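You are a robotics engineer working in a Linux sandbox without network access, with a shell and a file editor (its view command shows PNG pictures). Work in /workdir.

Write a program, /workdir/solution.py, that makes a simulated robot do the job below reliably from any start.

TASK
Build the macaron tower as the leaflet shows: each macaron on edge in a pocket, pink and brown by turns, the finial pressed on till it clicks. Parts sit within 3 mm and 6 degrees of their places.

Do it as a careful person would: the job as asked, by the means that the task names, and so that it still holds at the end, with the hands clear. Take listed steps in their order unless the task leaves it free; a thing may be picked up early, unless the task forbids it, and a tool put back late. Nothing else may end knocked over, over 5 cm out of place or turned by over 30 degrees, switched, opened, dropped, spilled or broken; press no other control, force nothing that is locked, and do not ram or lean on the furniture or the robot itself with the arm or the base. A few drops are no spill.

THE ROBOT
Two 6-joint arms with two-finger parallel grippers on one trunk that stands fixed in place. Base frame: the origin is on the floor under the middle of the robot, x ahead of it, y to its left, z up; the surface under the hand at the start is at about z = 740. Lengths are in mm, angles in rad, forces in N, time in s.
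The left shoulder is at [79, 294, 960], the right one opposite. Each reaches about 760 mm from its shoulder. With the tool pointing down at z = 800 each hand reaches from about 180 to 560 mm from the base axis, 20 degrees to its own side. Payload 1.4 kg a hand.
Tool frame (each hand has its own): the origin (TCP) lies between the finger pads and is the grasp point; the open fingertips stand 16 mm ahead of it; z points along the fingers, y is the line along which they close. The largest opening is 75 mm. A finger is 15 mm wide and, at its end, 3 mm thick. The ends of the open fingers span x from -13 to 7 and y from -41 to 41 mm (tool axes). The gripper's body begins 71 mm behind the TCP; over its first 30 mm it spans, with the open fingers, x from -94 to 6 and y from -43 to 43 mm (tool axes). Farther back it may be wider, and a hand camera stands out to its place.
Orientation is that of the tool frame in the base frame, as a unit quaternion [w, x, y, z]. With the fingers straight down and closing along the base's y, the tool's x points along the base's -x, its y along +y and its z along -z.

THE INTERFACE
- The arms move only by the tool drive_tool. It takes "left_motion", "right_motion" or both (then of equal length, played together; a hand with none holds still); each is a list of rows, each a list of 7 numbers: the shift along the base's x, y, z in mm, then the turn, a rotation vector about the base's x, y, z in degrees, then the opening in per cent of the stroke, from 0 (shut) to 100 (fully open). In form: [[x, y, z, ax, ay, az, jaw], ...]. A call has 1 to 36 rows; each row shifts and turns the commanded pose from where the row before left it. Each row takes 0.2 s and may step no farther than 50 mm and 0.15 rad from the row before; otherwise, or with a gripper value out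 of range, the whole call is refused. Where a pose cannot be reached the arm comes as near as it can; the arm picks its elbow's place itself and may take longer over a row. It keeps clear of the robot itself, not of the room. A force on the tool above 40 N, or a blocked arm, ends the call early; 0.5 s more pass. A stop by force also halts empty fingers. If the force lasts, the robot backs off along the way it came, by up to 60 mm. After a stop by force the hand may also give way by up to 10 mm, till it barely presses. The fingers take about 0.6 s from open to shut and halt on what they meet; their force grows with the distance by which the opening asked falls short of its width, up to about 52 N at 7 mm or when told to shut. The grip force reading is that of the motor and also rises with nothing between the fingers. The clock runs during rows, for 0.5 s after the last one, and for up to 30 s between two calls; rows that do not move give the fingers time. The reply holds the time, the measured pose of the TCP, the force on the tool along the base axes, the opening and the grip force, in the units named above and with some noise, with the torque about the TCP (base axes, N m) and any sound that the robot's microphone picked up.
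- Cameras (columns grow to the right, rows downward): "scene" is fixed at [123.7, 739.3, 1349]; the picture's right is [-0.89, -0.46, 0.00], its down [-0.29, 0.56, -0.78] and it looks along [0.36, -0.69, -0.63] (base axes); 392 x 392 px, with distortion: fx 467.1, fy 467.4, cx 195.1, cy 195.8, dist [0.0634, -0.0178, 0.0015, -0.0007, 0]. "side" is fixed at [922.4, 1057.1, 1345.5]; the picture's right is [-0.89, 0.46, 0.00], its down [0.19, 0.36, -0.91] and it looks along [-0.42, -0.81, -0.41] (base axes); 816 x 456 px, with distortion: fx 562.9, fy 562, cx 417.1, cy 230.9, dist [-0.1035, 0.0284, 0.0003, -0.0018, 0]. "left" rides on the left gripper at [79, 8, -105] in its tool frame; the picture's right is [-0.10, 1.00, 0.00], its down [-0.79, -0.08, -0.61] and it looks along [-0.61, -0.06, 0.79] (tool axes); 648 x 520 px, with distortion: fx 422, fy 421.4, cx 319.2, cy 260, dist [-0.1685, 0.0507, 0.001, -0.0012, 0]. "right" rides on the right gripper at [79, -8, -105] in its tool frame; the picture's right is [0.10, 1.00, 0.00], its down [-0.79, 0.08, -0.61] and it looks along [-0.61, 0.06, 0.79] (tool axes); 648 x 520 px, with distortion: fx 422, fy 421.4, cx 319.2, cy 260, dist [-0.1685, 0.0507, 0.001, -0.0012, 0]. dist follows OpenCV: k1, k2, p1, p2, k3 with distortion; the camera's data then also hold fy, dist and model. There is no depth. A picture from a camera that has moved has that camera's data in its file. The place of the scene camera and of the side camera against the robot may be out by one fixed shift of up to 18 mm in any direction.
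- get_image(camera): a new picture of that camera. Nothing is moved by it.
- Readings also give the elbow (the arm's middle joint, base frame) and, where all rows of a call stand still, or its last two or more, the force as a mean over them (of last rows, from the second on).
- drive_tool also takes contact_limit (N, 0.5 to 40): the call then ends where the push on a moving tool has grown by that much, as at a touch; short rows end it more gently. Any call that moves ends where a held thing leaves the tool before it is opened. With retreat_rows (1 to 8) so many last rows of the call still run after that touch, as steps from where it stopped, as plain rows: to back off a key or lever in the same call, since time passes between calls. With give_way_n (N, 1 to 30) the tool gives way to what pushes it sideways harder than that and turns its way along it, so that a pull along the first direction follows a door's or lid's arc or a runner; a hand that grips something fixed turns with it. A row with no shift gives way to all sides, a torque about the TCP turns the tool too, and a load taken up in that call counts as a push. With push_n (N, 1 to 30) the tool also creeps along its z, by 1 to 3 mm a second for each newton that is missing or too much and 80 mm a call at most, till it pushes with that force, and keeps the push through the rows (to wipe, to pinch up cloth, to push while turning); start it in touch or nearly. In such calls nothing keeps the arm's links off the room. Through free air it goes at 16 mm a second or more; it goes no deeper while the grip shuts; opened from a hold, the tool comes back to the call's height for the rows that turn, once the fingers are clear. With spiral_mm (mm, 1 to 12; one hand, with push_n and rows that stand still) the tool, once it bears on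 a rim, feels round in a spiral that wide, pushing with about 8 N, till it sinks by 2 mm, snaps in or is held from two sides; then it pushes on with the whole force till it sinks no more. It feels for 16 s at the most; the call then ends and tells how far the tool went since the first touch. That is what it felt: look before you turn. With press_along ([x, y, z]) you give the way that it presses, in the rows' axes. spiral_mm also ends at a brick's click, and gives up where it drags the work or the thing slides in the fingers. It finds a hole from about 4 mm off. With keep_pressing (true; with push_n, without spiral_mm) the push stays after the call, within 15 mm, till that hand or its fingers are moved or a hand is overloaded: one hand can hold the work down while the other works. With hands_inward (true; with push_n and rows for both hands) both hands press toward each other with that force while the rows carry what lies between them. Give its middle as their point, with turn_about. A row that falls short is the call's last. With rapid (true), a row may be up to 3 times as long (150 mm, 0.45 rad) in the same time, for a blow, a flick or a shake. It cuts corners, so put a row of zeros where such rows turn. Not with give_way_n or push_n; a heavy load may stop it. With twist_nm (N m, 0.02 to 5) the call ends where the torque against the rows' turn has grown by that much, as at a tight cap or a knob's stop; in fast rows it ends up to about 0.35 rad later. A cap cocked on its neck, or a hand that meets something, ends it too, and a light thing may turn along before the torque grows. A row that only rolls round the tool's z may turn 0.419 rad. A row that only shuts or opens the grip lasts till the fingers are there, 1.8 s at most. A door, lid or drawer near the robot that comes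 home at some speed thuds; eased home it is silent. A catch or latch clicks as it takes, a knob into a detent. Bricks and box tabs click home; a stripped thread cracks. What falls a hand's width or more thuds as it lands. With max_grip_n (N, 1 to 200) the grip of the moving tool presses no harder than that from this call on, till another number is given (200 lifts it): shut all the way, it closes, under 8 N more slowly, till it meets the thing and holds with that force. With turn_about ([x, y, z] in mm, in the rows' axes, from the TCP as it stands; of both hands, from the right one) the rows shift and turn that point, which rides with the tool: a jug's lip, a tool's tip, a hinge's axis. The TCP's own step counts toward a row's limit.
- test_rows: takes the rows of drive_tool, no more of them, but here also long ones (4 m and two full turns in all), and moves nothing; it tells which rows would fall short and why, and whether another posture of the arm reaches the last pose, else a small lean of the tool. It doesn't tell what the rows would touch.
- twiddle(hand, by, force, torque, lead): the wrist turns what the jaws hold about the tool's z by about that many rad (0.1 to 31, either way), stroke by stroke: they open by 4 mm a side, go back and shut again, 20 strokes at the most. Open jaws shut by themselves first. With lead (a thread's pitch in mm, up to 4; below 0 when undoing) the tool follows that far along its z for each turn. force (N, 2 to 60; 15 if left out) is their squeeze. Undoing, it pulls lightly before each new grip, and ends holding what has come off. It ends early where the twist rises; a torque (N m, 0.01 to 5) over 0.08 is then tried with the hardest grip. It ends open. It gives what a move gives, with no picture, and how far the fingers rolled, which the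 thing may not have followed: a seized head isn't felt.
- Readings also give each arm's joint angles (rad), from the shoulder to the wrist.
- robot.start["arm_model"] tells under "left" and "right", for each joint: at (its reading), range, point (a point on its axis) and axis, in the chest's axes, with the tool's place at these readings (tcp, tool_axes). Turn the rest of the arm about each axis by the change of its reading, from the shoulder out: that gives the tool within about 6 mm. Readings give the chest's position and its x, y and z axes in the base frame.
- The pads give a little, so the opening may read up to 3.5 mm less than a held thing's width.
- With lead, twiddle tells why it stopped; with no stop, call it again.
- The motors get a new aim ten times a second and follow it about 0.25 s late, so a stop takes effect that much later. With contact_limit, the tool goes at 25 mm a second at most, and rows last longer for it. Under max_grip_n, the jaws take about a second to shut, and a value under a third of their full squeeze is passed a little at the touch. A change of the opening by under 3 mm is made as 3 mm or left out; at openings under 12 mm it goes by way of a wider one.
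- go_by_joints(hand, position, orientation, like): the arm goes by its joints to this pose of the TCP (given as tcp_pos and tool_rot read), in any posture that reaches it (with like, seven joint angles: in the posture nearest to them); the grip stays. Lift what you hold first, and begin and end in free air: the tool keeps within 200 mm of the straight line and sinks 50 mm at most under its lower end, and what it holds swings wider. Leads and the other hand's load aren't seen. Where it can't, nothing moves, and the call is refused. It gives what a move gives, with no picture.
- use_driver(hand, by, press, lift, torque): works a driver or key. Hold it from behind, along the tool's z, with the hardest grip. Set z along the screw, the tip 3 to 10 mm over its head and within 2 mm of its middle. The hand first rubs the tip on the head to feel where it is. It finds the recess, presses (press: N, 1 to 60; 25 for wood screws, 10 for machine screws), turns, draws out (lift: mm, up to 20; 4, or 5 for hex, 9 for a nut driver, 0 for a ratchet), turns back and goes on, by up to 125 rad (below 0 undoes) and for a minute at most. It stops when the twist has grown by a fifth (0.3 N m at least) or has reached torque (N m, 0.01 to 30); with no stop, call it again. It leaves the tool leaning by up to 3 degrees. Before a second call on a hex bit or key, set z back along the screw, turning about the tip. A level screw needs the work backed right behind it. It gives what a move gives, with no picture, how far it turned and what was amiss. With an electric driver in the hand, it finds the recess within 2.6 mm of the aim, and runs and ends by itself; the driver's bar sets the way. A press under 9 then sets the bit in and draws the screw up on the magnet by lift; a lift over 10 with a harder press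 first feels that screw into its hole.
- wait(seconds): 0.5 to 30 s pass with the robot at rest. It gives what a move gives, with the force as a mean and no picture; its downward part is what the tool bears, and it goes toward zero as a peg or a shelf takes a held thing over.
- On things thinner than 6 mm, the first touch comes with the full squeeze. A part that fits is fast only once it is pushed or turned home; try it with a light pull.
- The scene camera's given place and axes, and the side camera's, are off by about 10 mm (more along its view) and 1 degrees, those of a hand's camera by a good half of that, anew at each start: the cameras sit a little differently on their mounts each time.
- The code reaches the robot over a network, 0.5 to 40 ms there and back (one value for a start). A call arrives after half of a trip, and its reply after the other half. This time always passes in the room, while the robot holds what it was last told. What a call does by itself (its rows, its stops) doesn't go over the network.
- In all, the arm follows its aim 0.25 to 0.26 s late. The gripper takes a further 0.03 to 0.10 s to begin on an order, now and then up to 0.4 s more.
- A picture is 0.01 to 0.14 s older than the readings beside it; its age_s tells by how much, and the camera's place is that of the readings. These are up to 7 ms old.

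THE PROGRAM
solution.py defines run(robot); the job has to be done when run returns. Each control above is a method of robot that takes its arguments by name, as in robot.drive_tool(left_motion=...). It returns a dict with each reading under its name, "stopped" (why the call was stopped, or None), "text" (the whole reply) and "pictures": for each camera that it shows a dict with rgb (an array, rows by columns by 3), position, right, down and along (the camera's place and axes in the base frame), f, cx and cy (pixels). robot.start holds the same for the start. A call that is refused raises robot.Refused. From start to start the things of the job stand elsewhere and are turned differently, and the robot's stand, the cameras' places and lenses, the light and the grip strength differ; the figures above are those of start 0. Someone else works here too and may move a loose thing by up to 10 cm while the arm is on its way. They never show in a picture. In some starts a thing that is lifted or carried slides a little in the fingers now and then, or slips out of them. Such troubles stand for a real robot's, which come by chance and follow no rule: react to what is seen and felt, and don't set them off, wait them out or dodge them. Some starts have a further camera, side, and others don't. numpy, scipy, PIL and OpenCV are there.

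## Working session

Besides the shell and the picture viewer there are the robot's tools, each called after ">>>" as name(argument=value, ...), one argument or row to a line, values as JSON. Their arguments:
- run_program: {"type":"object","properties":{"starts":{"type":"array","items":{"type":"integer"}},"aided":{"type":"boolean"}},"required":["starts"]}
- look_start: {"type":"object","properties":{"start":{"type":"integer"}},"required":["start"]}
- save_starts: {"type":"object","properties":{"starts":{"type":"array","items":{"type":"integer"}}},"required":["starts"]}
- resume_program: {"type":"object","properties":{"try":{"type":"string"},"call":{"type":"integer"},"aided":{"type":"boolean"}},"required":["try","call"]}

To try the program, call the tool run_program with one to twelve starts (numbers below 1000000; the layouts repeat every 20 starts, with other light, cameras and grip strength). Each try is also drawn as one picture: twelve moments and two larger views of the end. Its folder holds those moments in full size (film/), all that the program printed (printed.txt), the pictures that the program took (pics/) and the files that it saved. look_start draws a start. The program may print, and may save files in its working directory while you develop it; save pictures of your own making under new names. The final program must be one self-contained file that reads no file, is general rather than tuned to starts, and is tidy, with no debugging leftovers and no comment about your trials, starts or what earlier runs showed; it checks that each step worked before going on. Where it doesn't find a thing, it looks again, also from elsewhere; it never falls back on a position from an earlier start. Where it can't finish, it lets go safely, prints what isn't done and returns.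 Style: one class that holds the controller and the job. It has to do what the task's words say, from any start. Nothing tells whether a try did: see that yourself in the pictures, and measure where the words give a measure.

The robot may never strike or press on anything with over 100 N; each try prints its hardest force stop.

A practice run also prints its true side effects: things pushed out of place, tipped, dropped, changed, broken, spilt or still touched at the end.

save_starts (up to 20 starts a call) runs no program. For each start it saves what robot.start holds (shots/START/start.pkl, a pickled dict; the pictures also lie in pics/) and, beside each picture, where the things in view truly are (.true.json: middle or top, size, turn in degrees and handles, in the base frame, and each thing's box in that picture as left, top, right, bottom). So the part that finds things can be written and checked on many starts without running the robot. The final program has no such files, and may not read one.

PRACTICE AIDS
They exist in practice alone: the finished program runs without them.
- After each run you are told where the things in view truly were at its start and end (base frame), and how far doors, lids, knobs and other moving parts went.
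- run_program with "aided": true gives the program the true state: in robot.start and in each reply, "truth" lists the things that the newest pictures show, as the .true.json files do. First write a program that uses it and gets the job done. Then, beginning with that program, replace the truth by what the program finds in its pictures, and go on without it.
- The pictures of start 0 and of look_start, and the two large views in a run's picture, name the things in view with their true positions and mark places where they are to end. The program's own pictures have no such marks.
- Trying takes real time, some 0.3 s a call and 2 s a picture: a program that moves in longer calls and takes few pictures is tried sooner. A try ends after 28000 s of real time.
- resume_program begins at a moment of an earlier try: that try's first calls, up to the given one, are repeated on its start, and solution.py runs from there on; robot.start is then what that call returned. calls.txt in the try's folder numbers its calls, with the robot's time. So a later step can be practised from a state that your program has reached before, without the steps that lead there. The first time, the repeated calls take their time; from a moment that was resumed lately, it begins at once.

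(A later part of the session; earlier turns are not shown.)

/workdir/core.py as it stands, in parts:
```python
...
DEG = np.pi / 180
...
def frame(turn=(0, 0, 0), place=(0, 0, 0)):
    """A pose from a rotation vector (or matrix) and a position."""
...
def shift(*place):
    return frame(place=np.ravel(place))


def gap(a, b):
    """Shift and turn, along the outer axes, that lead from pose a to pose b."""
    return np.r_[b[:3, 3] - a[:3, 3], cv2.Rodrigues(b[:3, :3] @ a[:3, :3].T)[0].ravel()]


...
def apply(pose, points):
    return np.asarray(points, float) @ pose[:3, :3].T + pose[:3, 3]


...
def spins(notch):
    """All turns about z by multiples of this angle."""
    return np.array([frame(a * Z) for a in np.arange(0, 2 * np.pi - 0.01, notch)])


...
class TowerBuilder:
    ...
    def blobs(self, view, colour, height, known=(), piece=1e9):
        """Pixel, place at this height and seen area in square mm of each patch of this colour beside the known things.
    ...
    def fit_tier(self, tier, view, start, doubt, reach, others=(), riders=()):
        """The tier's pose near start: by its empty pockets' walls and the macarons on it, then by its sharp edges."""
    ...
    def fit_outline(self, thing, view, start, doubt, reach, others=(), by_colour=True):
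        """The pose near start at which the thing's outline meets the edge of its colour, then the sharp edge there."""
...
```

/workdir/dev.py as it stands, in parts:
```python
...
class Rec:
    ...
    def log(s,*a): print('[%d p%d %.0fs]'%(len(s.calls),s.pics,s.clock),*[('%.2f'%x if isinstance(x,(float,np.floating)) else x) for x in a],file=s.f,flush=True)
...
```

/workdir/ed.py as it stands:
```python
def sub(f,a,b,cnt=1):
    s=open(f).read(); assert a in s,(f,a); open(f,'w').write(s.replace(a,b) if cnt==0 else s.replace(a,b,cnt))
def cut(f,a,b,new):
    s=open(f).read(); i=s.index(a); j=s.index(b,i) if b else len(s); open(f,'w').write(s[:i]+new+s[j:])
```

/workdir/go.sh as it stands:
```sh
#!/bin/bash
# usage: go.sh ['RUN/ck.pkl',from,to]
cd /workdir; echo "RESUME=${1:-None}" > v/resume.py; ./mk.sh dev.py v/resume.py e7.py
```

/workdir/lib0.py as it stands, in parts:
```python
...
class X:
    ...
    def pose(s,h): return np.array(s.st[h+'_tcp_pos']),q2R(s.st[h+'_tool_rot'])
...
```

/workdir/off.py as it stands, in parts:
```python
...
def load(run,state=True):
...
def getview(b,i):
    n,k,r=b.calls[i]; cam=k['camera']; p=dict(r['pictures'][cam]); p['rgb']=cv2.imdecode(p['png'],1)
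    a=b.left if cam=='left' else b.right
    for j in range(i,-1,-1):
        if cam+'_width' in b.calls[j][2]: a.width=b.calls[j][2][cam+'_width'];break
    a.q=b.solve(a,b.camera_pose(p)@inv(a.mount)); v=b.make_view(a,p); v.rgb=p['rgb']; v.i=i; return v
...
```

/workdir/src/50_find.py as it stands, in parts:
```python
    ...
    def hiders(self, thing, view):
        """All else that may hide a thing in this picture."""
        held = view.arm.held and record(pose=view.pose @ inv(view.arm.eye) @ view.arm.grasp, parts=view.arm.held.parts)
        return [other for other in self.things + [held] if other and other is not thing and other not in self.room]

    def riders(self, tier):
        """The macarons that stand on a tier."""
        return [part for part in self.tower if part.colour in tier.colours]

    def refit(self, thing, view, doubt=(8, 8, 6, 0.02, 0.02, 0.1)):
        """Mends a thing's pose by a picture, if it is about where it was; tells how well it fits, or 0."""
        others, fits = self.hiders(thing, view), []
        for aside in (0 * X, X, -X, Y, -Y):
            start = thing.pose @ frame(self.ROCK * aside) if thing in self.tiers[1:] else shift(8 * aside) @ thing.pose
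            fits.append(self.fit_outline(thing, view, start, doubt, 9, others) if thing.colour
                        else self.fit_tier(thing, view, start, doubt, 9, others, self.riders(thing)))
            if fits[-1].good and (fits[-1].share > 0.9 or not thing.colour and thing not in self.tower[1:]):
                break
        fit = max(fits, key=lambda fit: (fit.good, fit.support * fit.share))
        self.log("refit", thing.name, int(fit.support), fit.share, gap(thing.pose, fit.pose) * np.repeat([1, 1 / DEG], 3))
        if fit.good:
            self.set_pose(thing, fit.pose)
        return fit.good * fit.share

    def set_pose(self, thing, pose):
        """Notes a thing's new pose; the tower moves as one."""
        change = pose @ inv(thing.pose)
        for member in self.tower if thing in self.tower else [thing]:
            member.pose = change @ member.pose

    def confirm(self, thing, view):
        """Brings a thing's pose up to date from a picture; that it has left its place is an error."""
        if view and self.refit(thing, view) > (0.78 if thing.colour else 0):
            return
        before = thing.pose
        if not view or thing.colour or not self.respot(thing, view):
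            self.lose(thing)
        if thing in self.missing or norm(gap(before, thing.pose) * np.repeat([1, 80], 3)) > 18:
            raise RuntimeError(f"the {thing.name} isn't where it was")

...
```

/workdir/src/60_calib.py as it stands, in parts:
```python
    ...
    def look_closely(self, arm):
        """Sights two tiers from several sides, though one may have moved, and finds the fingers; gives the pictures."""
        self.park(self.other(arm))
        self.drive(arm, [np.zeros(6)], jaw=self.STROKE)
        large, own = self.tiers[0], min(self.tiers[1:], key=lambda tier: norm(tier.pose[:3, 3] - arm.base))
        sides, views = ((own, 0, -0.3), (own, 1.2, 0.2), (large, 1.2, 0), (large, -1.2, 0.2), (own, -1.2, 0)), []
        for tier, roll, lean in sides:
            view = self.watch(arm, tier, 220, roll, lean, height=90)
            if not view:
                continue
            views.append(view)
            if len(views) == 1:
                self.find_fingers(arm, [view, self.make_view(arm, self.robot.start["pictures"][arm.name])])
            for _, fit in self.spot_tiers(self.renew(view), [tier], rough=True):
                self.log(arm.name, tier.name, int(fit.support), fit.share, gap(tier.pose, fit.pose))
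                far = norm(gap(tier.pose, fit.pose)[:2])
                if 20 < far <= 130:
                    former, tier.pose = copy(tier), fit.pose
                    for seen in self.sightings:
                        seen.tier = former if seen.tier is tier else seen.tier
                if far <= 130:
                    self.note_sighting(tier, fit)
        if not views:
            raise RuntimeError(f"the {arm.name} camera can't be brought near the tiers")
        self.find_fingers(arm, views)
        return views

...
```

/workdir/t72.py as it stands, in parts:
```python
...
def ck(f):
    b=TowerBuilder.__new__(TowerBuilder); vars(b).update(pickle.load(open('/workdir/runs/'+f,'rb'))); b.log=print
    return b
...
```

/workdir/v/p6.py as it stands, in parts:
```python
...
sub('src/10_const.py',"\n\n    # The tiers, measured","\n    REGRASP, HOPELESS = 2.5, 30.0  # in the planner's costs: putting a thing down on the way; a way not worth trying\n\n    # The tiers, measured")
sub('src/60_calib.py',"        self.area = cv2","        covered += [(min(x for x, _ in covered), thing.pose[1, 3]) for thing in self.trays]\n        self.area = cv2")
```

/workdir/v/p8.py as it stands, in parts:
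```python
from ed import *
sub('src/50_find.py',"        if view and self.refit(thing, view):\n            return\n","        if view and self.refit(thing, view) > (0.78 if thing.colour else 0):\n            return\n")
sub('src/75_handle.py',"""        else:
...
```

```bash
cd /workdir && grep -n "" runs/043_start120/log.txt | sed -n '125,260p' | cut -c1-190
```

```text
125:[206 p59 492s] refit pink macaron 97 1.00 [1.51 2.76 1.31 0.05 0.45 0.1 ]
126:[211 p59 499s] took pink macaron [ 0.42 -0.4  -1.03 -0.09 -0.12  0.11] 21.20 6.70
127:[214 p60 508s] refit large tier 250 1.00 [-0.35  0.37 -0.4   0.16 -0.11 -0.17]
128:[214 p60 508s] held pink macaron 42 0.99 [-1.   -0.07  2.66  0.21 -0.9   0.12] 21.20
129:[218 p61 512s] refit large tier 230 0.99 [ 0.43  0.17 -0.31 -0.04 -0.03  0.04]
130:[218 p61 512s] held pink macaron 40 0.93 [ 0.09  0.04 -0.17 -0.17 -0.6  -0.07] 21.20
131:[225 p62 519s] refit large tier 272 0.99 [-0.68 -0.71  1.06 -0.    0.05 -0.04]
132:[225 p62 519s] examine pink macaron [(98, 1.0), (51, 0.5), (53, 0.52)]
133:[225 p62 519s] RESULT [-0.1  -0.16  0.68] [-0.13 -0.16]
134:[225 p62 519s] WAY left pink macaron [304.79 232.09 763.97] 0.28 22.00 [ 0.42  0.32  2.38  0.42  1.54 -1.35] [0.51 0.71 1.6  0.8  1.52 0.28] False False
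135:[227 p63 523s] refit pink macaron 96 1.00 [-1.26 -3.24  2.94 -0.12 -0.61 -0.14]
136:[232 p63 530s] took pink macaron [ 0.   -1.23 -0.15 -0.13 -0.12 -0.02] 21.30 5.20
137:[234 p64 536s] refit large tier 230 0.99 [ 2.29  1.37 -0.91  0.08 -0.08 -0.01]
138:[234 p64 536s] held pink macaron 40 0.93 [-1.76 -0.11  0.54 -0.45 -0.85  0.66] 21.30
139:[238 p65 540s] refit large tier 198 0.97 [1.4  1.5  0.1  0.09 0.04 0.25]
140:[238 p65 540s] held pink macaron 39 0.95 [-0.09  0.02  0.2  -0.46 -0.75 -0.48] 21.30
141:[245 p66 547s] refit large tier 258 0.98 [-0.76 -0.02  1.05 -0.05 -0.06 -0.09]
142:[245 p66 547s] examine pink macaron [(97, 1.0), (47, 0.47), (43, 0.43)]
143:[245 p66 547s] RESULT [-0.48 -0.13 -0.82] [-1.35  0.78]
144:[247 p67 550s] refit large tier 300 1.00 [-1.03 -0.85 -1.38  0.12  0.21 -0.08]
145:[247 p67 550s] examine pink macaron [(36, 0.95), (8, 0.48), (24, 0.73)]
146:[247 p67 550s] examine brown macaron [(81, 0.95), (22, 0.47), (52, 0.68)]
147:[247 p67 550s] RESULT [-2.18  2.41  2.2 ] [ 0.17 -0.45]
148:[247 p67 550s] examine pink macaron [(56, 0.88), (32, 0.57), (35, 0.62)]
149:[247 p67 550s] RESULT [-0.47  2.14  1.4 ] [0.01 0.84]
150:[247 p67 550s] examine brown macaron [(95, 0.91), (43, 0.43), (50, 0.49)]
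151:[247 p67 550s] RESULT [-1.27 -2.33 -0.06] [ 1.01 -0.66]
152:[247 p67 550s] examine brown macaron [(87, 0.83), (36, 0.48), (56, 0.5)]
153:[247 p67 550s] RESULT [-0.38  0.37 -0.49] [-0.8   0.03]
154:[247 p67 550s] examine brown macaron [(86, 0.86), (48, 0.44), (67, 0.62)]
155:[247 p67 550s] RESULT [-0.31  1.31 -0.37] [-0.11 -0.3 ]
156:[247 p67 550s] examine pink macaron [(101, 0.97), (50, 0.43), (50, 0.45)]
157:[247 p67 550s] RESULT [-1.08 -0.02  0.73] [-0.21 -0.03]
158:[247 p67 550s] examine pink macaron [(94, 0.91), (50, 0.45), (54, 0.48)]
159:[247 p67 550s] RESULT [-0.37  0.19 -0.54] [0.21 0.33]
160:[249 p68 555s] refit large tier 292 1.00 [ 1.48  2.03  0.06 -0.05 -0.02  0.47]
161:[249 p68 555s] examine pink macaron [(33, 1.0), (17, 0.71), (33, 0.74)]
162:[251 p69 563s] refit large tier 283 0.99 [-3.08 -3.23 -0.76 -0.09  0.05 -0.43]
163:[251 p69 563s] examine pink macaron [(102, 1.0), (44, 0.42), (74, 0.69)]
164:[251 p69 563s] RESULT [-0.11 -1.89  0.68] [ 0.59 -0.03]
165:[251 p69 563s] DONE large [355.34  29.79 766.62]
166:[251 p69 563s] STACKED [ 379.   -148.47  -73.43] [-0.47  0.17] 0.33
167:[251 p69 563s] WAY left medium tier [589.11 362.81 745.69] 2.52 22.00 [-0.02  1.11  0.92  1.02  1.66 -1.95] [ 0.86  0.69  1.38  1.1   1.65 -1.07] False False
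168:[253 p70 569s] refit medium tier 168 1.00 [-0.69 -1.82 -0.6   0.27 -0.11 -0.18]
169:[260 p70 576s] TROUBLE the left hand doesn't get down to the medium tier
170:[263 p71 585s] spot medium tier 162 1.00 [590.44 363.09 745.78]
171:[263 p71 585s] refit medium tier 162 1.00 [-0.02 -0.01  0.03 -0.01  0.02 -0.  ]
172:[263 p71 585s] STACKED [ 379.58 -149.68  -73.29] [-0.57 -0.03] 0.45
173:[263 p71 585s] WAY left medium tier [590.42 363.08 745.82] 2.71 22.00 [-0.25  1.15  0.84  1.06  1.4   1.89] [ 0.82  0.79  1.22  1.2   1.61 -0.71] False False
174:[265 p72 590s] refit medium tier 165 1.00 [-1.85  3.02  0.03 -0.02 -0.28  0.03]
175:[271 p72 597s] took medium tier [-0.37 -0.43 -1.86 -0.15 -0.2   0.28] 21.00 52.30
176:[274 p73 608s] refit large tier 234 0.99 [-0.7  -0.12  0.33  0.13 -0.02 -0.26]
177:[274 p73 608s] held medium tier 144 0.98 [ 0.54  0.04  0.12  0.03 -0.21  0.22] 21.00
178:[278 p74 613s] held medium tier 144 0.98 [ 0.02 -0.01  0.04  0.03  0.07 -0.03] 21.00
179:[283 p74 619s] pressed 7 [ 1.45  0.61  0.31  0.29 -0.33 -0.16] [0.0, -0.8, 3.7] 21.00
180:[284 p74 620s] pressed 1 [ 1.45  0.61  0.4   0.29 -0.33 -0.16] [-3.0, 2.3, 1.3] 21.00
181:[287 p75 623s] refit medium tier 166 1.00 [ 1.42  1.37  0.82 -0.05  0.04  0.03]
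182:[287 p75 623s] STACKED [ 1.66 -1.04  0.83] [ 0.05 -0.02] -0.13
183:[287 p75 623s] DONE stackm [354.64  29.66 766.96]
184:[287 p75 623s] WAY right green macaron [ 363.67 -199.29  766.33] 5.82 41.00 [0.35 0.39 2.27 0.21 1.73 0.38] [0.85 0.83 1.16 0.86 1.62 0.06] False False
185:[290 p76 638s] refit green macaron 99 0.90 [-3.43  1.13  1.84  0.12 -0.35  0.02]
186:[295 p76 646s] took green macaron [ 1.12  0.42  0.23  0.13 -0.26  0.06] 40.40 6.10
187:[297 p77 652s] refit medium tier 18 0.15 [-2.47  0.16 -3.38  1.12  4.34 -0.68]
188:[297 p77 652s] spot medium tier 123 0.95 [373.62  32.01 826.12]
189:[297 p77 652s] refit medium tier 121 1.00 [ 0.02  0.01 -0.02  0.01 -0.01  0.01]
190:[297 p77 652s] TROUBLE the medium tier isn't where it was
191:[305 p77 666s] WAY left green macaron [ 309.24 -198.14  763.6 ] 6.61 41.00 [ 1.26  1.19  0.88  0.91  1.86 -1.92] [ 0.79  0.65  1.54  0.92  1.86 -1.54] False False
192:[308 p78 681s] refit green macaron 67 0.69 [-14.08   1.23   4.67   0.07   0.6    0.  ]
193:[308 p78 681s] TROUBLE the green macaron isn't where it was
194:[315 p81 704s] rival 0.70 green [ 308.06 -196.71  768.  ] 89.69 0.87
195:[315 p81 704s] rival 0.70 green [ 365.37 -132.4   769.15] 89.99 0.85
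196:[315 p81 704s] rival 0.70 green [ 309.63 -131.13  768.72] 89.61 0.85
197:[315 p81 704s] STUDIED [ 295.16 -196.9   768.26] [] []
198:[315 p81 704s] WAY left green macaron [ 309.63 -131.13  768.72] 1.82 22.00 [ 1.03  0.99  1.15  0.74  1.4  -0.55] [ 0.57  0.69  1.37  0.92  1.51 -0.19] False False
199:[318 p82 728s] refit green macaron 56 0.56 [-10.91   0.58  -0.59   0.05  -0.08   0.61]
200:[318 p82 728s] TROUBLE the green macaron isn't where it was
201:[325 p85 750s] refit medium tier 37 0.97 [ 1.12 -0.97  2.28  0.48 -0.41  0.18]
202:[325 p85 750s] rival 0.70 green [ 309.54 -130.63  769.76] 89.52 0.88
203:[325 p85 750s] rival 0.70 green [ 361.66 -263.51  767.43] 86.49 0.80
204:[325 p85 750s] STUDIED [ 309.63 -131.13  768.72] [] []
205:[325 p85 750s] WAY left green macaron [ 309.54 -130.63  769.76] 2.17 22.00 [ 1.05  1.14  0.84  1.01  1.46 -0.54] [ 0.58  0.83  1.12  1.15  1.54 -0.18] False False
206:[328 p86 775s] refit green macaron 54 0.56 [-11.5   -2.13  -1.99  -0.07   0.51  -1.78]
207:[328 p86 775s] TROUBLE the green macaron isn't where it was
208:[335 p89 796s] refit medium tier 38 1.00 [-0.42  0.34 -0.    0.05  0.    0.03]
209:[335 p89 796s] rival 0.70 green [ 309.13 -130.29  769.83] 89.33 0.89
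210:[335 p89 796s] STUDIED [ 309.54 -130.63  769.76] [] []
211:[335 p89 796s] WAY left green macaron [ 309.13 -130.29  769.83] 3.56 22.00 [ 1.02  0.99  1.13  0.76  1.39 -0.55] [ 0.56  0.56  1.57  0.71  1.5  -0.19] False False
212:[338 p90 820s] refit green macaron 60 0.60 [-10.74  -1.29  -2.51   0.06   1.04  -2.35]
213:[338 p90 820s] TROUBLE the green macaron isn't where it was
214:[345 p93 842s] refit medium tier 37 0.97 [ 0.14 -0.08  0.07  0.02 -0.   -0.02]
215:[345 p93 842s] rival 0.70 green [ 309.55 -130.45  769.64] 89.69 0.89
216:[345 p93 842s] STUDIED [ 309.13 -130.29  769.83] [] []
217:[345 p93 842s] WAY left green macaron [ 309.55 -130.45  769.64] 3.97 22.00 [ 1.05  1.14  0.85  1.01  1.46 -0.54] [ 0.57  0.68  1.36  0.93  1.52 -0.18] False False
218:[348 p94 866s] refit green macaron 50 0.51 [-9.51  3.52  5.54 -0.02 -0.2  -2.33]
219:[348 p94 866s] TROUBLE the green macaron isn't where it was
220:[355 p97 887s] refit medium tier 38 1.00 [ 0.26 -0.13  0.17  0.08  0.05  0.01]
221:[355 p97 887s] rival 0.70 green [ 309.84 -130.56  769.55] 89.58 0.89
222:[355 p97 887s] STUDIED [ 309.55 -130.45  769.64] [] []
223:[355 p97 887s] WAY left green macaron [ 309.84 -130.56  769.55] 4.05 41.00 [ 1.16  0.93  1.33  0.76  1.7  -2.  ] [0.39 0.76 1.3  1.11 1.36 1.2 ] False False
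224:[359 p98 914s] refit green macaron 62 0.63 [-12.88  -0.75  -1.34  -0.04   0.05  -0.12]
225:[359 p98 914s] TROUBLE the green macaron isn't where it was
226:[366 p101 938s] refit medium tier 38 1.00 [-0.64  0.25  0.06  0.03 -0.01  0.07]
227:[366 p101 938s] rival 0.70 green [ 309.34 -130.44  769.6 ] 89.45 0.90
228:[366 p101 938s] STUDIED [ 309.84 -130.56  769.55] [] []
229:[366 p101 938s] WAY left green macaron [ 309.34 -130.44  769.6 ] 4.70 41.00 [1.01 1.06 1.   0.93 1.7  0.99] [ 0.58  0.64  1.43  1.07  1.35 -1.75] False False
230:[369 p102 963s] refit green macaron 48 0.45 [-9.89 -0.91 -1.58  0.06 -0.85  0.58]
231:[369 p102 963s] TROUBLE the green macaron isn't where it was
232:[376 p105 984s] refit medium tier 41 1.00 [ 0.39 -0.1  -0.28 -0.17 -0.    0.  ]
233:[376 p105 984s] rival 0.70 green [ 309.48 -130.49  769.75] 89.70 0.89
234:[376 p105 984s] STUDIED [ 309.34 -130.44  769.6 ] [] []
235:[376 p105 984s] WAY left green macaron [ 309.48 -130.49  769.75] 4.84 41.00 [0.98 1.17 0.79 1.09 1.59 0.96] [0.49 0.67 1.41 1.01 1.61 1.31] False False
236:[379 p106 1008s] refit green macaron 45 0.44 [ 3.29 -0.31 -2.06  0.03 -1.13  2.38]
237:[379 p106 1008s] TROUBLE the green macaron isn't where it was
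238:[386 p109 1029s] refit medium tier 38 1.00 [-0.05  0.25  0.1   0.2  -0.02 -0.13]
239:[386 p109 1029s] rival 0.70 green [ 309.52 -130.29  769.55] 89.66 0.90
240:[386 p109 1029s] STUDIED [ 309.48 -130.49  769.75] [] []
241:[386 p109 1029s] WAY left green macaron [ 309.52 -130.29  769.55] 5.09 22.00 [ 1.05  1.14  0.85  1.01  1.46 -0.54] [ 0.58  0.83  1.12  1.15  1.55 -0.18] False False
242:[389 p110 1054s] refit green macaron 50 0.52 [-10.68  -0.99  -0.52   0.08   0.54   0.02]
243:[389 p110 1054s] TROUBLE the green macaron isn't where it was
244:[389 p110 1054s] Traceback (most recent call last):
245:  File "solution.py", line 1772, in run
246:    b.insist(*step[1:])
247:    ~~~~~~~~^^^^^^^^^^^
248:  File "solution.py", line 1685, in insist
249:    if step(*arguments):
250:       ~~~~^^^^^^^^^^^^
251:  File "solution.py", line 1526, in fill
252:    self.stand(way, tier)
253:    ~~~~~~~~~~^^^^^^^^^^^
254:  File "solution.py", line 1559, in stand
255:    self.carry(way)
256:    ~~~~~~~~~~^^^^^
257:  File "solution.py", line 1405, in carry
258:    self.take(way)
259:    ~~~~~~~~~^^^^^
260:  File "solution.py", line 1359, in take
```

```bash
cd /workdir && export OMP_NUM_THREADS=1 && cat off.py sh.py t72.py | head -70; sed -n 1,30p runs/043_start120/log.txt | cut -c1-200; python3 sh.py 043_start120 3 0.75 296 307 317 320 322 324; ls runs/043_start120
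```

```text
import pickle,cv2,numpy as np,types,sys
import core
from core import *
np.set_printoptions(precision=2,suppress=True,linewidth=200)
def load(run,state=True):
    start,calls,st=pickle.load(open(f'runs/{run}/rec.pkl','rb'))
    if state and st and 'full' in st:
        b=TowerBuilder.__new__(TowerBuilder); vars(b).update(st['full']); b.robot=types.SimpleNamespace(start=start)
    else:
        b=TowerBuilder(types.SimpleNamespace(start=start))
        if state and st:
            for a in b.arms: a.errors,a.eye=st['arms'][a.name]
            b.table=st['table']
    b.log=print
    b.st=st; b.calls=calls
    return b
def getview(b,i):
    n,k,r=b.calls[i]; cam=k['camera']; p=dict(r['pictures'][cam]); p['rgb']=cv2.imdecode(p['png'],1)
    a=b.left if cam=='left' else b.right
    for j in range(i,-1,-1):
        if cam+'_width' in b.calls[j][2]: a.width=b.calls[j][2][cam+'_width'];break
    a.q=b.solve(a,b.camera_pose(p)@inv(a.mount)); v=b.make_view(a,p); v.rgb=p['rgb']; v.i=i; return v
def pics(b): return [i for i,c in enumerate(b.calls) if c[0]=='get_image' and c[1]['camera'] in('left','right')]
# sh.py RUN cols scale call... : montage of the pictures taken at these calls
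import sys,pickle,cv2,numpy as np
run=sys.argv[1];cols=int(sys.argv[2]);sc=float(sys.argv[3])
start,calls,_=pickle.load(open(f'/workdir/runs/{run}/rec.pkl','rb')); ims=[]
for c in sys.argv[4:]:
    for n,p in calls[int(c)-1][2]['pictures'].items():
        im=cv2.resize(cv2.imdecode(p['png'],1)[...,::-1].copy(),None,fx=sc,fy=sc,interpolation=cv2.INTER_AREA); cv2.putText(im,c+n[0],(3,14),0,0.5,(0,255,255),1); ims.append(im)
h=max(i.shape[0] for i in ims);w=max(i.shape[1] for i in ims); M=np.zeros(((len(ims)+cols-1)//cols*h,cols*w,3),np.uint8)
for k,i in enumerate(ims): M[k//cols*h:k//cols*h+i.shape[0],k%cols*w:k%cols*w+i.shape[1]]=i
cv2.imwrite('/workdir/v/a.jpg',M)
import sys,pickle,time,itertools
from core import *
np.set_printoptions(precision=2,suppress=True,linewidth=200)
def ck(f):
    b=TowerBuilder.__new__(TowerBuilder); vars(b).update(pickle.load(open('/workdir/runs/'+f,'rb'))); b.log=print
    return b
if __name__=='__main__':
  for f in sys.argv[1:]:
    b=ck(f); tier=b.tiers[2]; fin=b.loose('gold')[0]
    goal=tier.pose @ shift(0, 0, b.COLUMN_TOP + b.FINIAL / 2)
    print(f,goal[:3,3],goal[:3,2],fin.pose[:3,3],fin.pose[:3,2],b.table, len(b.shunned))
    for arm in b.arms:
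        print(arm.name,arm.errors[:6], norm((goal[:3,3]-arm.base)[:2]))
        for g in b.grasps(fin,True):
            h=b.holds(arm,fin,goal,g,30,30)
            if h and g.dislike==0:
                fh=b.free_hold(arm,fin,goal,g.width+6,[copy(o) for o in h])
                print('  ',np.arctan2(g.pose[0,2],g.pose[2,2])/DEG,len(h),round(h[0].cost,1),h[0].postures[0],fh and round(fh.cost,1))
    for rest in b.rests(fin):
        w=b.plan([fin],goal,rest,60,30); print(rest[:3,3],rest[:3,2],w and w.cost)
[26 p12 58s] FOOT [707.17  27.37 738.  ] -0.09 0.04 0.04
[26 p12 58s] FOOT [ 467.63 -537.63  738.  ] 0.00 0.08 0.08
[29 p13 65s] right small tier 106 0.95 [-2.15 -4.15  6.35  0.02  0.02  2.1 ]
[31 p14 69s] right small tier 100 0.98 [ 0.02 -4.87  4.94 -0.02  0.01  0.01]
[33 p15 73s] right large tier 193 1.00 [22.39  2.33  9.23 -0.01  0.01  1.58]
[35 p16 78s] right large tier 195 0.99 [-3.69  5.29  0.2   0.02  0.02  0.79]
[37 p17 81s] right small tier 103 1.00 [-0.89  2.1   6.64  0.    0.02  0.01]
[41 p18 93s] left medium tier 159 0.95 [-6.97  6.66  8.59 -0.    0.04 -2.09]
[43 p19 97s] left medium tier 157 1.00 [-8.92 -0.99  7.79 -0.03  0.02 -2.09]
[45 p20 101s] left large tier 189 0.99 [-26.11   1.93   0.52   0.04   0.01   2.34]
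[47 p21 106s] left large tier 189 0.93 [ 9.97 -2.57 -1.76 -0.   -0.04  1.57]
[49 p22 110s] left medium tier 165 1.00 [-1.18  6.34  8.49 -0.01 -0.04  3.14]
[49 p22 110s] FOOT [712.97  26.65 741.69] -0.10 0.03 0.03
[49 p22 110s] FOOT [ 464.71 -536.35  741.69] 0.02 0.08 0.08
[49 p22 110s] FOUND 18 [array([464.71,  38.65, 767.69]), array([589.11, 362.81, 745.69]), array([ 580.19, -199.59,  745.69]), array([ 384.36, -348.09,  748.7 ])] 741.69
[49 p22 110s] DONE survey [464.71  38.65 767.69]
[49 p22 110s] WAY left large tier [464.71  38.65 767.69] 0.40 22.00 [ 0.64  0.93  1.15  1.02  1.54 -1.71] [ 0.84  0.64  1.68  0.79  1.54 -1.51] False False
[51 p23 135s] refit large tier 187 1.00 [-0.62 -0.09 -1.15 -0.19  0.    0.1 ]
[57 p23 143s] took large tier [ 0.41 -0.97 -1.57 -0.02 -0.29 -0.23] 21.40 52.00
[61 p24 150s] spot large tier 192 1.00 [354.07  29.6  768.18]
[61 p24 150s] refit large tier 191 1.00 [ 0. -0. -0.  0. -0. -0.]
[61 p24 150s] DONE centre [354.07  29.6  768.18]
[61 p24 150s] WAY left pink macaron [316.93 294.3  764.75] 0.37 22.00 [-0.16  0.34  2.34  0.42  1.52  1.21] [ 0.69  0.93  1.17  0.94  1.42 -1.11] False False
[64 p25 164s] refit pink macaron 97 1.00 [1.81 4.13 2.63 0.   0.16 0.08]
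[69 p25 172s] took pink macaron [-0.15  0.21  0.33  0.12  0.15  0.34] 21.20 6.10
[72 p26 181s] refit large tier 148 0.91 [ 0.52  0.12 -0.95  0.05 -0.06 -0.1 ]
[72 p26 181s] held pink macaron 44 1.00 [-0.94 -0.07  0.15  0.3  -0.09  0.07] 21.20
[76 p27 185s] refit large tier 134 1.00 [ 1.92  1.5   0.01 -0.07 -0.03  0.31]
[76 p27 185s] held pink macaron 42 0.98 [-0.03 -0.06  0.16  0.14  0.6   0.16] 21.20
[83 p28 191s] refit large tier 155 0.93 [-0.81 -0.71  1.18  0.12 -0.08 -0.1 ]
calls.txt
ck_centre_61.pkl
ck_large_251.pkl
ck_overm_275.pkl
ck_stackm_287.pkl
ck_survey_49.pkl
film
film.png
log.txt
pics
printed.txt
rec.pkl
solution.pyTraceback (most recent call last):
  File "/workdir/sh.py", line 8, in <module>
    h=max(i.shape[0] for i in ims);w=max(i.shape[1] for i in ims); M=np.zeros(((len(ims)+cols-1)//cols*h,cols*w,3),np.uint8)
ValueError: max() iterable argument is empty
```

View /workdir/v/a.jpg

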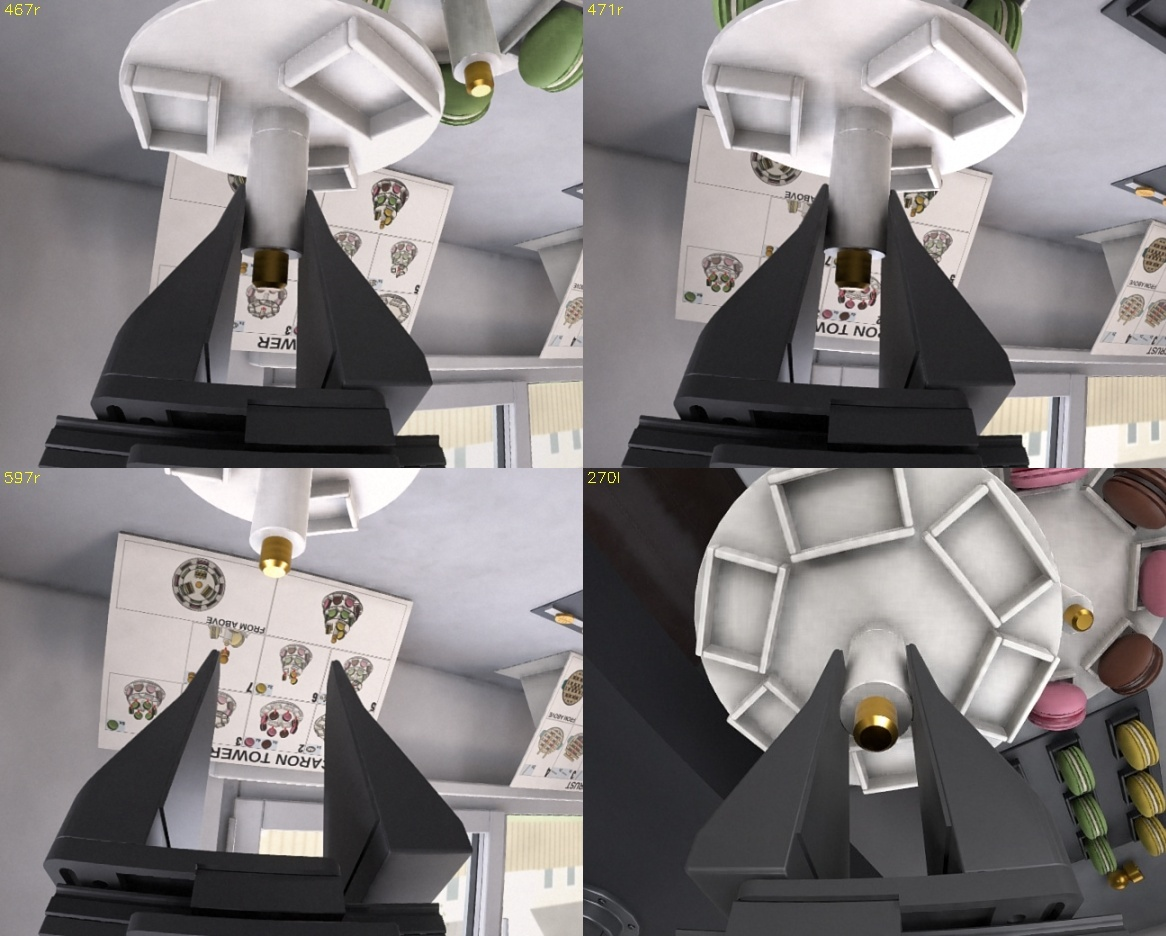

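```bash
cd /workdir && export OMP_NUM_THREADS=1 && python3 sh.py 043_start120 3 0.62 297 308 318 321 323 325; python3 - <<'P'
import glob,re
rows=[]
for f in sorted(glob.glob('runs/0[234]*/log.txt')):
    for l in open(f):
        m=re.match(r'\[(\d+) p\d+ \d+s\] (left|right) (\w+) tier (\d+) ([\d.]+) \[(.*)\]',l)
        if m:
            v=[float(x) for x in m[6].split()]; d=(v[0]**2+v[1]**2)**.5
            rows.append(d)
            if d>15: print(f[5:-8],m[1],m[2],m[3],round(d,1),v[:3],v[5])
print(len(rows))
P
```

```text
023_start0 31 right small 88.4 [74.29, -47.86, -3.83] 0.01
023_start1 29 right medium 749.8 [22.01, 749.44, -4.31] 1.07
023_start4 29 right small 16.2 [16.09, 1.4, -8.03] -0.01
023_start4 33 right large 20.7 [6.3, 19.74, -7.4] -1.57
024_start1 95 left medium 80.0 [63.64, 48.46, 1.39] 1.05
024_start4 33 right large 19.8 [6.2, 18.84, -7.48] 0.0
024_start4 35 right large 18.4 [8.11, 16.55, -6.11] -0.79
024_start4 45 left large 15.6 [-1.05, 15.52, 7.82] -2.34
024_start4 47 left large 19.7 [1.72, 19.62, 6.11] 2.38
024_start7 29 right small 91.2 [-79.2, -45.21, 2.97] -0.01
024_start9 49 left medium 15.6 [14.37, -6.09, -10.01] -1.04
030_start27 29 right small 97.3 [84.92, 47.52, -7.9] 2.09
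030_start30 31 right small 58.7 [35.62, 46.66, 2.21] 0.0
030_start32 29 right small 58.5 [-16.42, -56.1, -3.34] -0.02
030_start37 29 right small 100.1 [1.74, -100.04, 3.8] 2.12
031_start41 133 right medium 695.2 [-1.05, 695.23, -0.25] 1.92
031_start42 33 right large 21.5 [5.35, 20.81, 1.92] -0.76
031_start42 41 left medium 16.9 [-12.2, 11.69, -1.54] 2.09
031_start42 49 left medium 15.9 [-11.59, 10.88, -1.37] 3.13
031_start47 41 left medium 90.2 [-32.13, -84.31, 13.78] -1.05
032_start4 33 right large 16.5 [7.44, 14.77, -8.24] -0.01
032_start4 35 right large 18.2 [8.18, 16.25, -7.59] 1.57
032_start4 45 left large 15.5 [-1.47, 15.43, 7.84] -2.34
032_start4 47 left large 19.4 [1.54, 19.38, 5.94] -2.33
033_start11 29 right small 57.0 [-13.12, 55.43, 8.58] -2.1
034_start60 31 right small 83.0 [-60.34, 57.01, 0.47] -0.01
034_start66 31 right small 15.8 [-10.47, -11.86, 0.08] -0.01
039_start72 47 left large 62.1 [11.08, 61.11, 2.74] 0.01
039_start73 41 left medium 15.7 [-9.08, 12.86, 10.95] -1.04
039_start73 45 left large 17.4 [-7.68, 15.58, 8.92] 1.58
039_start73 49 left medium 15.7 [9.23, 12.64, 12.76] 1.05
039_start76 31 right small 79.3 [-1.92, 79.28, 5.05] -2.12
039_start77 41 left medium 85.6 [66.2, 54.23, -2.3] -1.05
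039_start86 45 left large 17.4 [-8.52, -15.19, 0.34] -0.81
042_start100 33 right large 19.1 [19.12, 0.18, 13.93] 1.56
042_start102 33 right large 17.4 [3.56, 17.0, 4.08] -3.14
042_start102 35 right large 16.9 [4.76, 16.23, 3.77] -0.78
042_start104 41 left medium 92.1 [-20.61, -89.74, 1.37] -2.11
042_start108 33 right large 16.8 [-8.99, 14.25, 1.46] -1.55
042_start108 35 right large 16.4 [-10.6, 12.46, 4.25] 1.6
043_start115 35 right large 15.9 [15.85, -0.45, 5.01] -3.12
043_start118 29 right small 17.4 [-4.97, -16.66, 7.99] 2.08
043_start118 35 right large 15.8 [-14.18, -7.03, 9.9] 3.14
043_start118 37 right small 16.3 [-12.04, -10.99, 7.18] 2.09
043_start119 29 right small 19.2 [16.87, -9.08, -4.51] -2.09
043_start119 31 right small 18.5 [16.96, -7.31, -4.11] 2.09
043_start119 33 right large 19.2 [12.22, 14.86, -6.34] -3.14
043_start119 37 right small 17.2 [12.84, -11.37, -4.99] 2.09
043_start120 33 right large 22.5 [22.39, 2.33, 9.23] 1.58
043_start120 45 left large 26.2 [-26.11, 1.93, 0.52] 2.34
043_start121 45 left large 78.0 [73.23, 26.86, 7.59] 3.1
043_start122 33 right large 21.5 [7.86, 20.03, 0.4] 2.41
043_start122 41 left medium 15.0 [-5.5, 14.0, 4.72] 2.1
954
```

View /workdir/v/a.jpg

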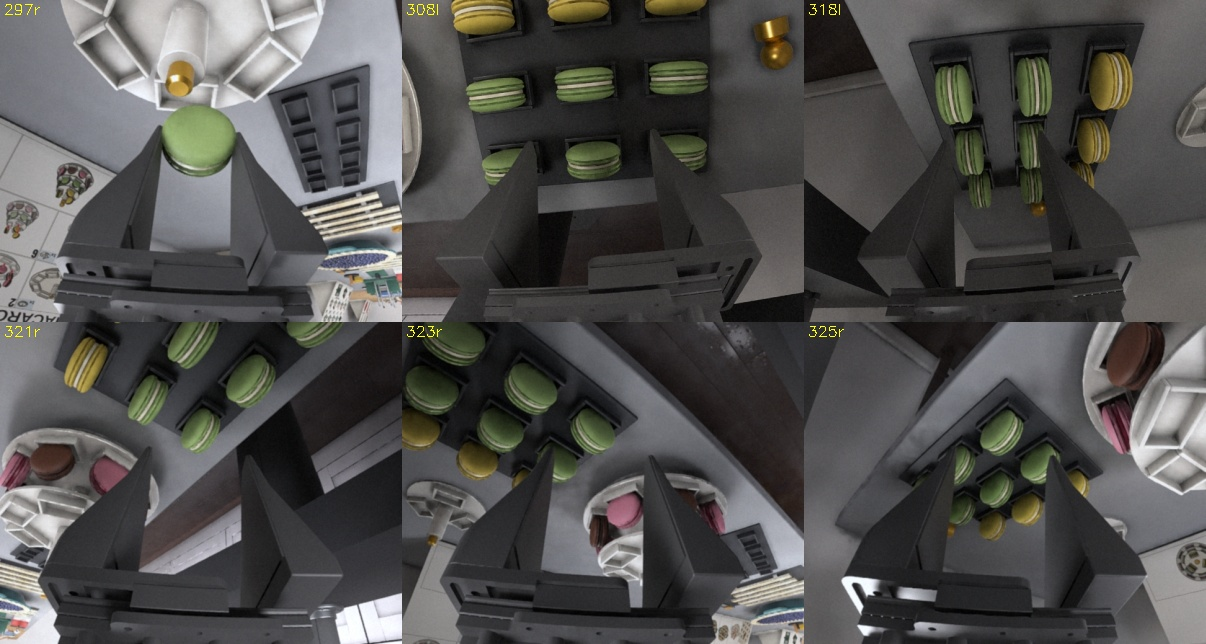

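```bash
cd /workdir && export OMP_NUM_THREADS=1 && python3 - <<'P'
from ed import *
K='src/60_calib.py'; F='src/50_find.py'
sub(K,'if 20 < far <= 130:','if 38 < far <= 130:')
cut(F,'    def refit(self','    def set_pose','''    def guesses(self, thing, view):
        """Poses near a thing's last one: a light tier may have rocked; a part is where its colour shows."""
        for aside in (0 * X, X, -X, Y, -Y):
            yield thing.pose @ frame(self.ROCK * aside) if thing in self.tiers[1:] else shift(8 * aside) @ thing.pose
        for _, place, area in self.blobs(view, thing.colour, thing.pose[2, 3]) if thing.colour else ():
            if area > 300 and norm(place - thing.pose[:3, 3]) < 30:
                yield frame(thing.pose[:3, :3], place)

    def refit(self, thing, view, doubt=(8, 8, 6, 0.02, 0.02, 0.1)):
        """Mends a thing's pose by a picture, if it is about where it was; tells how well it fits, or 0."""
        others, fits = self.hiders(thing, view), []
        for start in self.guesses(thing, view):
            fits.append(self.fit_outline(thing, view, start, doubt, 9, others) if thing.colour
                        else self.fit_tier(thing, view, start, doubt, 9, others, self.riders(thing)))
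            if fits[-1].good and (fits[-1].share > 0.9 or not thing.colour and thing not in self.tower[1:]):
                break
        fit = max(fits, key=lambda fit: (fit.good, fit.support * fit.share))
        self.log("refit", thing.name, int(fit.support), fit.share, gap(thing.pose, fit.pose) * np.repeat([1, 1 / DEG], 3))
        if fit.good:
            self.set_pose(thing, fit.pose)
        return fit.good * fit.share

''')
sub(F,'np.repeat([1, 80], 3)) > 18:','np.repeat([1, 80], 3)) > 23:')
P
./go.sh && python3 replay.py 043_start120; sed -n '1,18p' /tmp/rp/log.txt | cut -c1-200
cat > t85.py <<'P'
from off import *
from t72 import ck
r=load('043_start120',False)
for c,p in ((308,(309.2,-198.1,763.6)),(318,(309.6,-131.1,768.7)),(328,(309.5,-130.6,769.8)),(338,(309.5,-130.6,769.8)),(348,(309.5,-130.6,769.8)),(359,(309.5,-130.6,769.8)),(369,(309.5,-130.6,769.8)),(379,(309.5,-130.6,769.8))):
    b=ck('043_start120/ck_stackm_287.pkl'); b.calls=r.calls; b.robot=r.robot
    g=min(b.parts,key=lambda t:norm(t.pose[:3,3]-p)); g.pose[:3,3]=p
    b.refit(g,getview(b,c-1))
P
python3 t85.py
```

```text
replay ends at 65 of 389
[26 p12 58s] FOOT [707.17  27.37 738.  ] -0.09 0.04 0.04
[26 p12 58s] FOOT [ 467.63 -537.63  738.  ] 0.00 0.08 0.08
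[29 p13 65s] right small tier 106 0.95 [-2.15 -4.15  6.35  0.02  0.02  2.1 ]
[31 p14 69s] right small tier 100 0.98 [ 0.02 -4.87  4.94 -0.02  0.01  0.01]
[33 p15 73s] right large tier 193 1.00 [22.39  2.33  9.23 -0.01  0.01  1.58]
[35 p16 78s] right large tier 195 0.99 [18.7   7.63  9.43  0.02  0.    2.37]
[37 p17 81s] right small tier 103 1.00 [-0.89  2.1   6.64  0.    0.02  0.01]
[41 p18 93s] left medium tier 159 0.95 [-6.97  6.66  8.59 -0.    0.04 -2.09]
[43 p19 97s] left medium tier 157 1.00 [-8.92 -0.99  7.79 -0.03  0.02 -2.09]
[45 p20 101s] left large tier 189 0.99 [-3.71  4.26  9.75 -0.02  0.02 -2.36]
[47 p21 106s] left large tier 189 0.93 [ 6.25  1.69  7.99  0.01 -0.02 -0.78]
[49 p22 110s] left medium tier 165 1.00 [-1.18  6.34  8.49 -0.01 -0.04  3.14]
[49 p22 110s] FOOT [705.97  36.87 741.7 ] -0.13 0.07 0.07
[49 p22 110s] FOOT [ 467.35 -528.13  741.7 ] 0.00 0.08 0.08
[49 p22 110s] FOUND 18 [array([473.35,  48.87, 767.7 ]), array([588.8 , 377.01, 745.7 ]), array([ 575.94, -186.98,  745.7 ]), array([ 384.34, -339.87,  748.39])] 741.70
[49 p22 110s] DONE survey [473.35  48.87 767.7 ]
[49 p22 110s] WAY left large tier [473.35  48.87 767.7 ] 0.42 22.00 [ 0.64  0.94  1.14  1.03  1.54 -1.71] [ 0.85  0.66  1.64  0.8   1.54 -1.51] False False
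[51 p23 135s] refit large tier 187 1.00 [-1.33 -0.5  -1.34 -0.26 -0.11  0.1 ]
refit green macaron 96 0.97959185 [-24.44   1.68   3.4    0.02   1.53   0.08]
refit green macaron 53 0.5314759 [-10.89  -0.02  -1.23  -0.01  -0.02   0.05]
refit green macaron 99 1.0 [-21.9   -2.13  -2.54   0.     1.51  -1.11]
refit green macaron 50 0.50581837 [-8.38  5.72  4.6  -0.   -0.66 -2.7 ]
refit green macaron 97 1.0 [-21.75  -2.18  -2.57   0.02   1.59  -1.1 ]
refit green macaron 101 1.0 [-22.65  -0.31  -2.57   0.09   1.56  -1.38]
refit green macaron 100 0.9174312 [-20.13  -0.45  -1.6    0.03   0.95  -0.96]
refit green macaron 102 0.9622642 [-19.88  -1.49  -1.63   0.03   1.09  -1.09]
```

```bash
cd /workdir && export OMP_NUM_THREADS=1 && python3 - <<'P'
from ed import *
F='src/50_find.py'
cut(F,'    def guesses(self','    def refit(self','''    def guesses(self, thing):
        """Poses around a thing's last one: a light tier may have rocked, and the arms don't quite agree on places."""
        for aside in (0 * X, X, -X, Y, -Y):
            yield thing.pose @ frame(self.ROCK * aside) if thing in self.tiers[1:] else shift(8 * aside) @ thing.pose
        if thing.colour:
            yield from (shift(apply(turn, 19 * X)) @ thing.pose for turn in spins(np.pi / 5))

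''')
sub(F,'self.guesses(thing, view)','self.guesses(thing)')
P
./go.sh && time python3 t85.py
```

```text
refit green macaron 67 0.6920474 [-14.04   1.19   4.64   0.06   0.57  -0.03]
refit green macaron 99 1.0 [-21.71  -0.    -1.48   0.04   1.42  -0.93]
refit green macaron 99 1.0 [-21.89  -2.11  -2.51   0.01   1.52  -1.12]
refit green macaron 101 1.0 [-21.02  -0.52  -2.32   0.02   1.51  -0.94]
refit green macaron 97 1.0 [-21.74  -2.16  -2.54   0.02   1.62  -1.12]
refit green macaron 101 1.0 [-22.65  -0.31  -2.57   0.09   1.57  -1.38]
refit green macaron 100 0.9174312 [-20.13  -0.45  -1.6    0.03   0.94  -0.95]
refit green macaron 102 0.9622642 [-19.88  -1.5   -1.63   0.03   1.09  -1.08]
real	0m6.572s
user	0m6.387s
sys	0m0.184s
```

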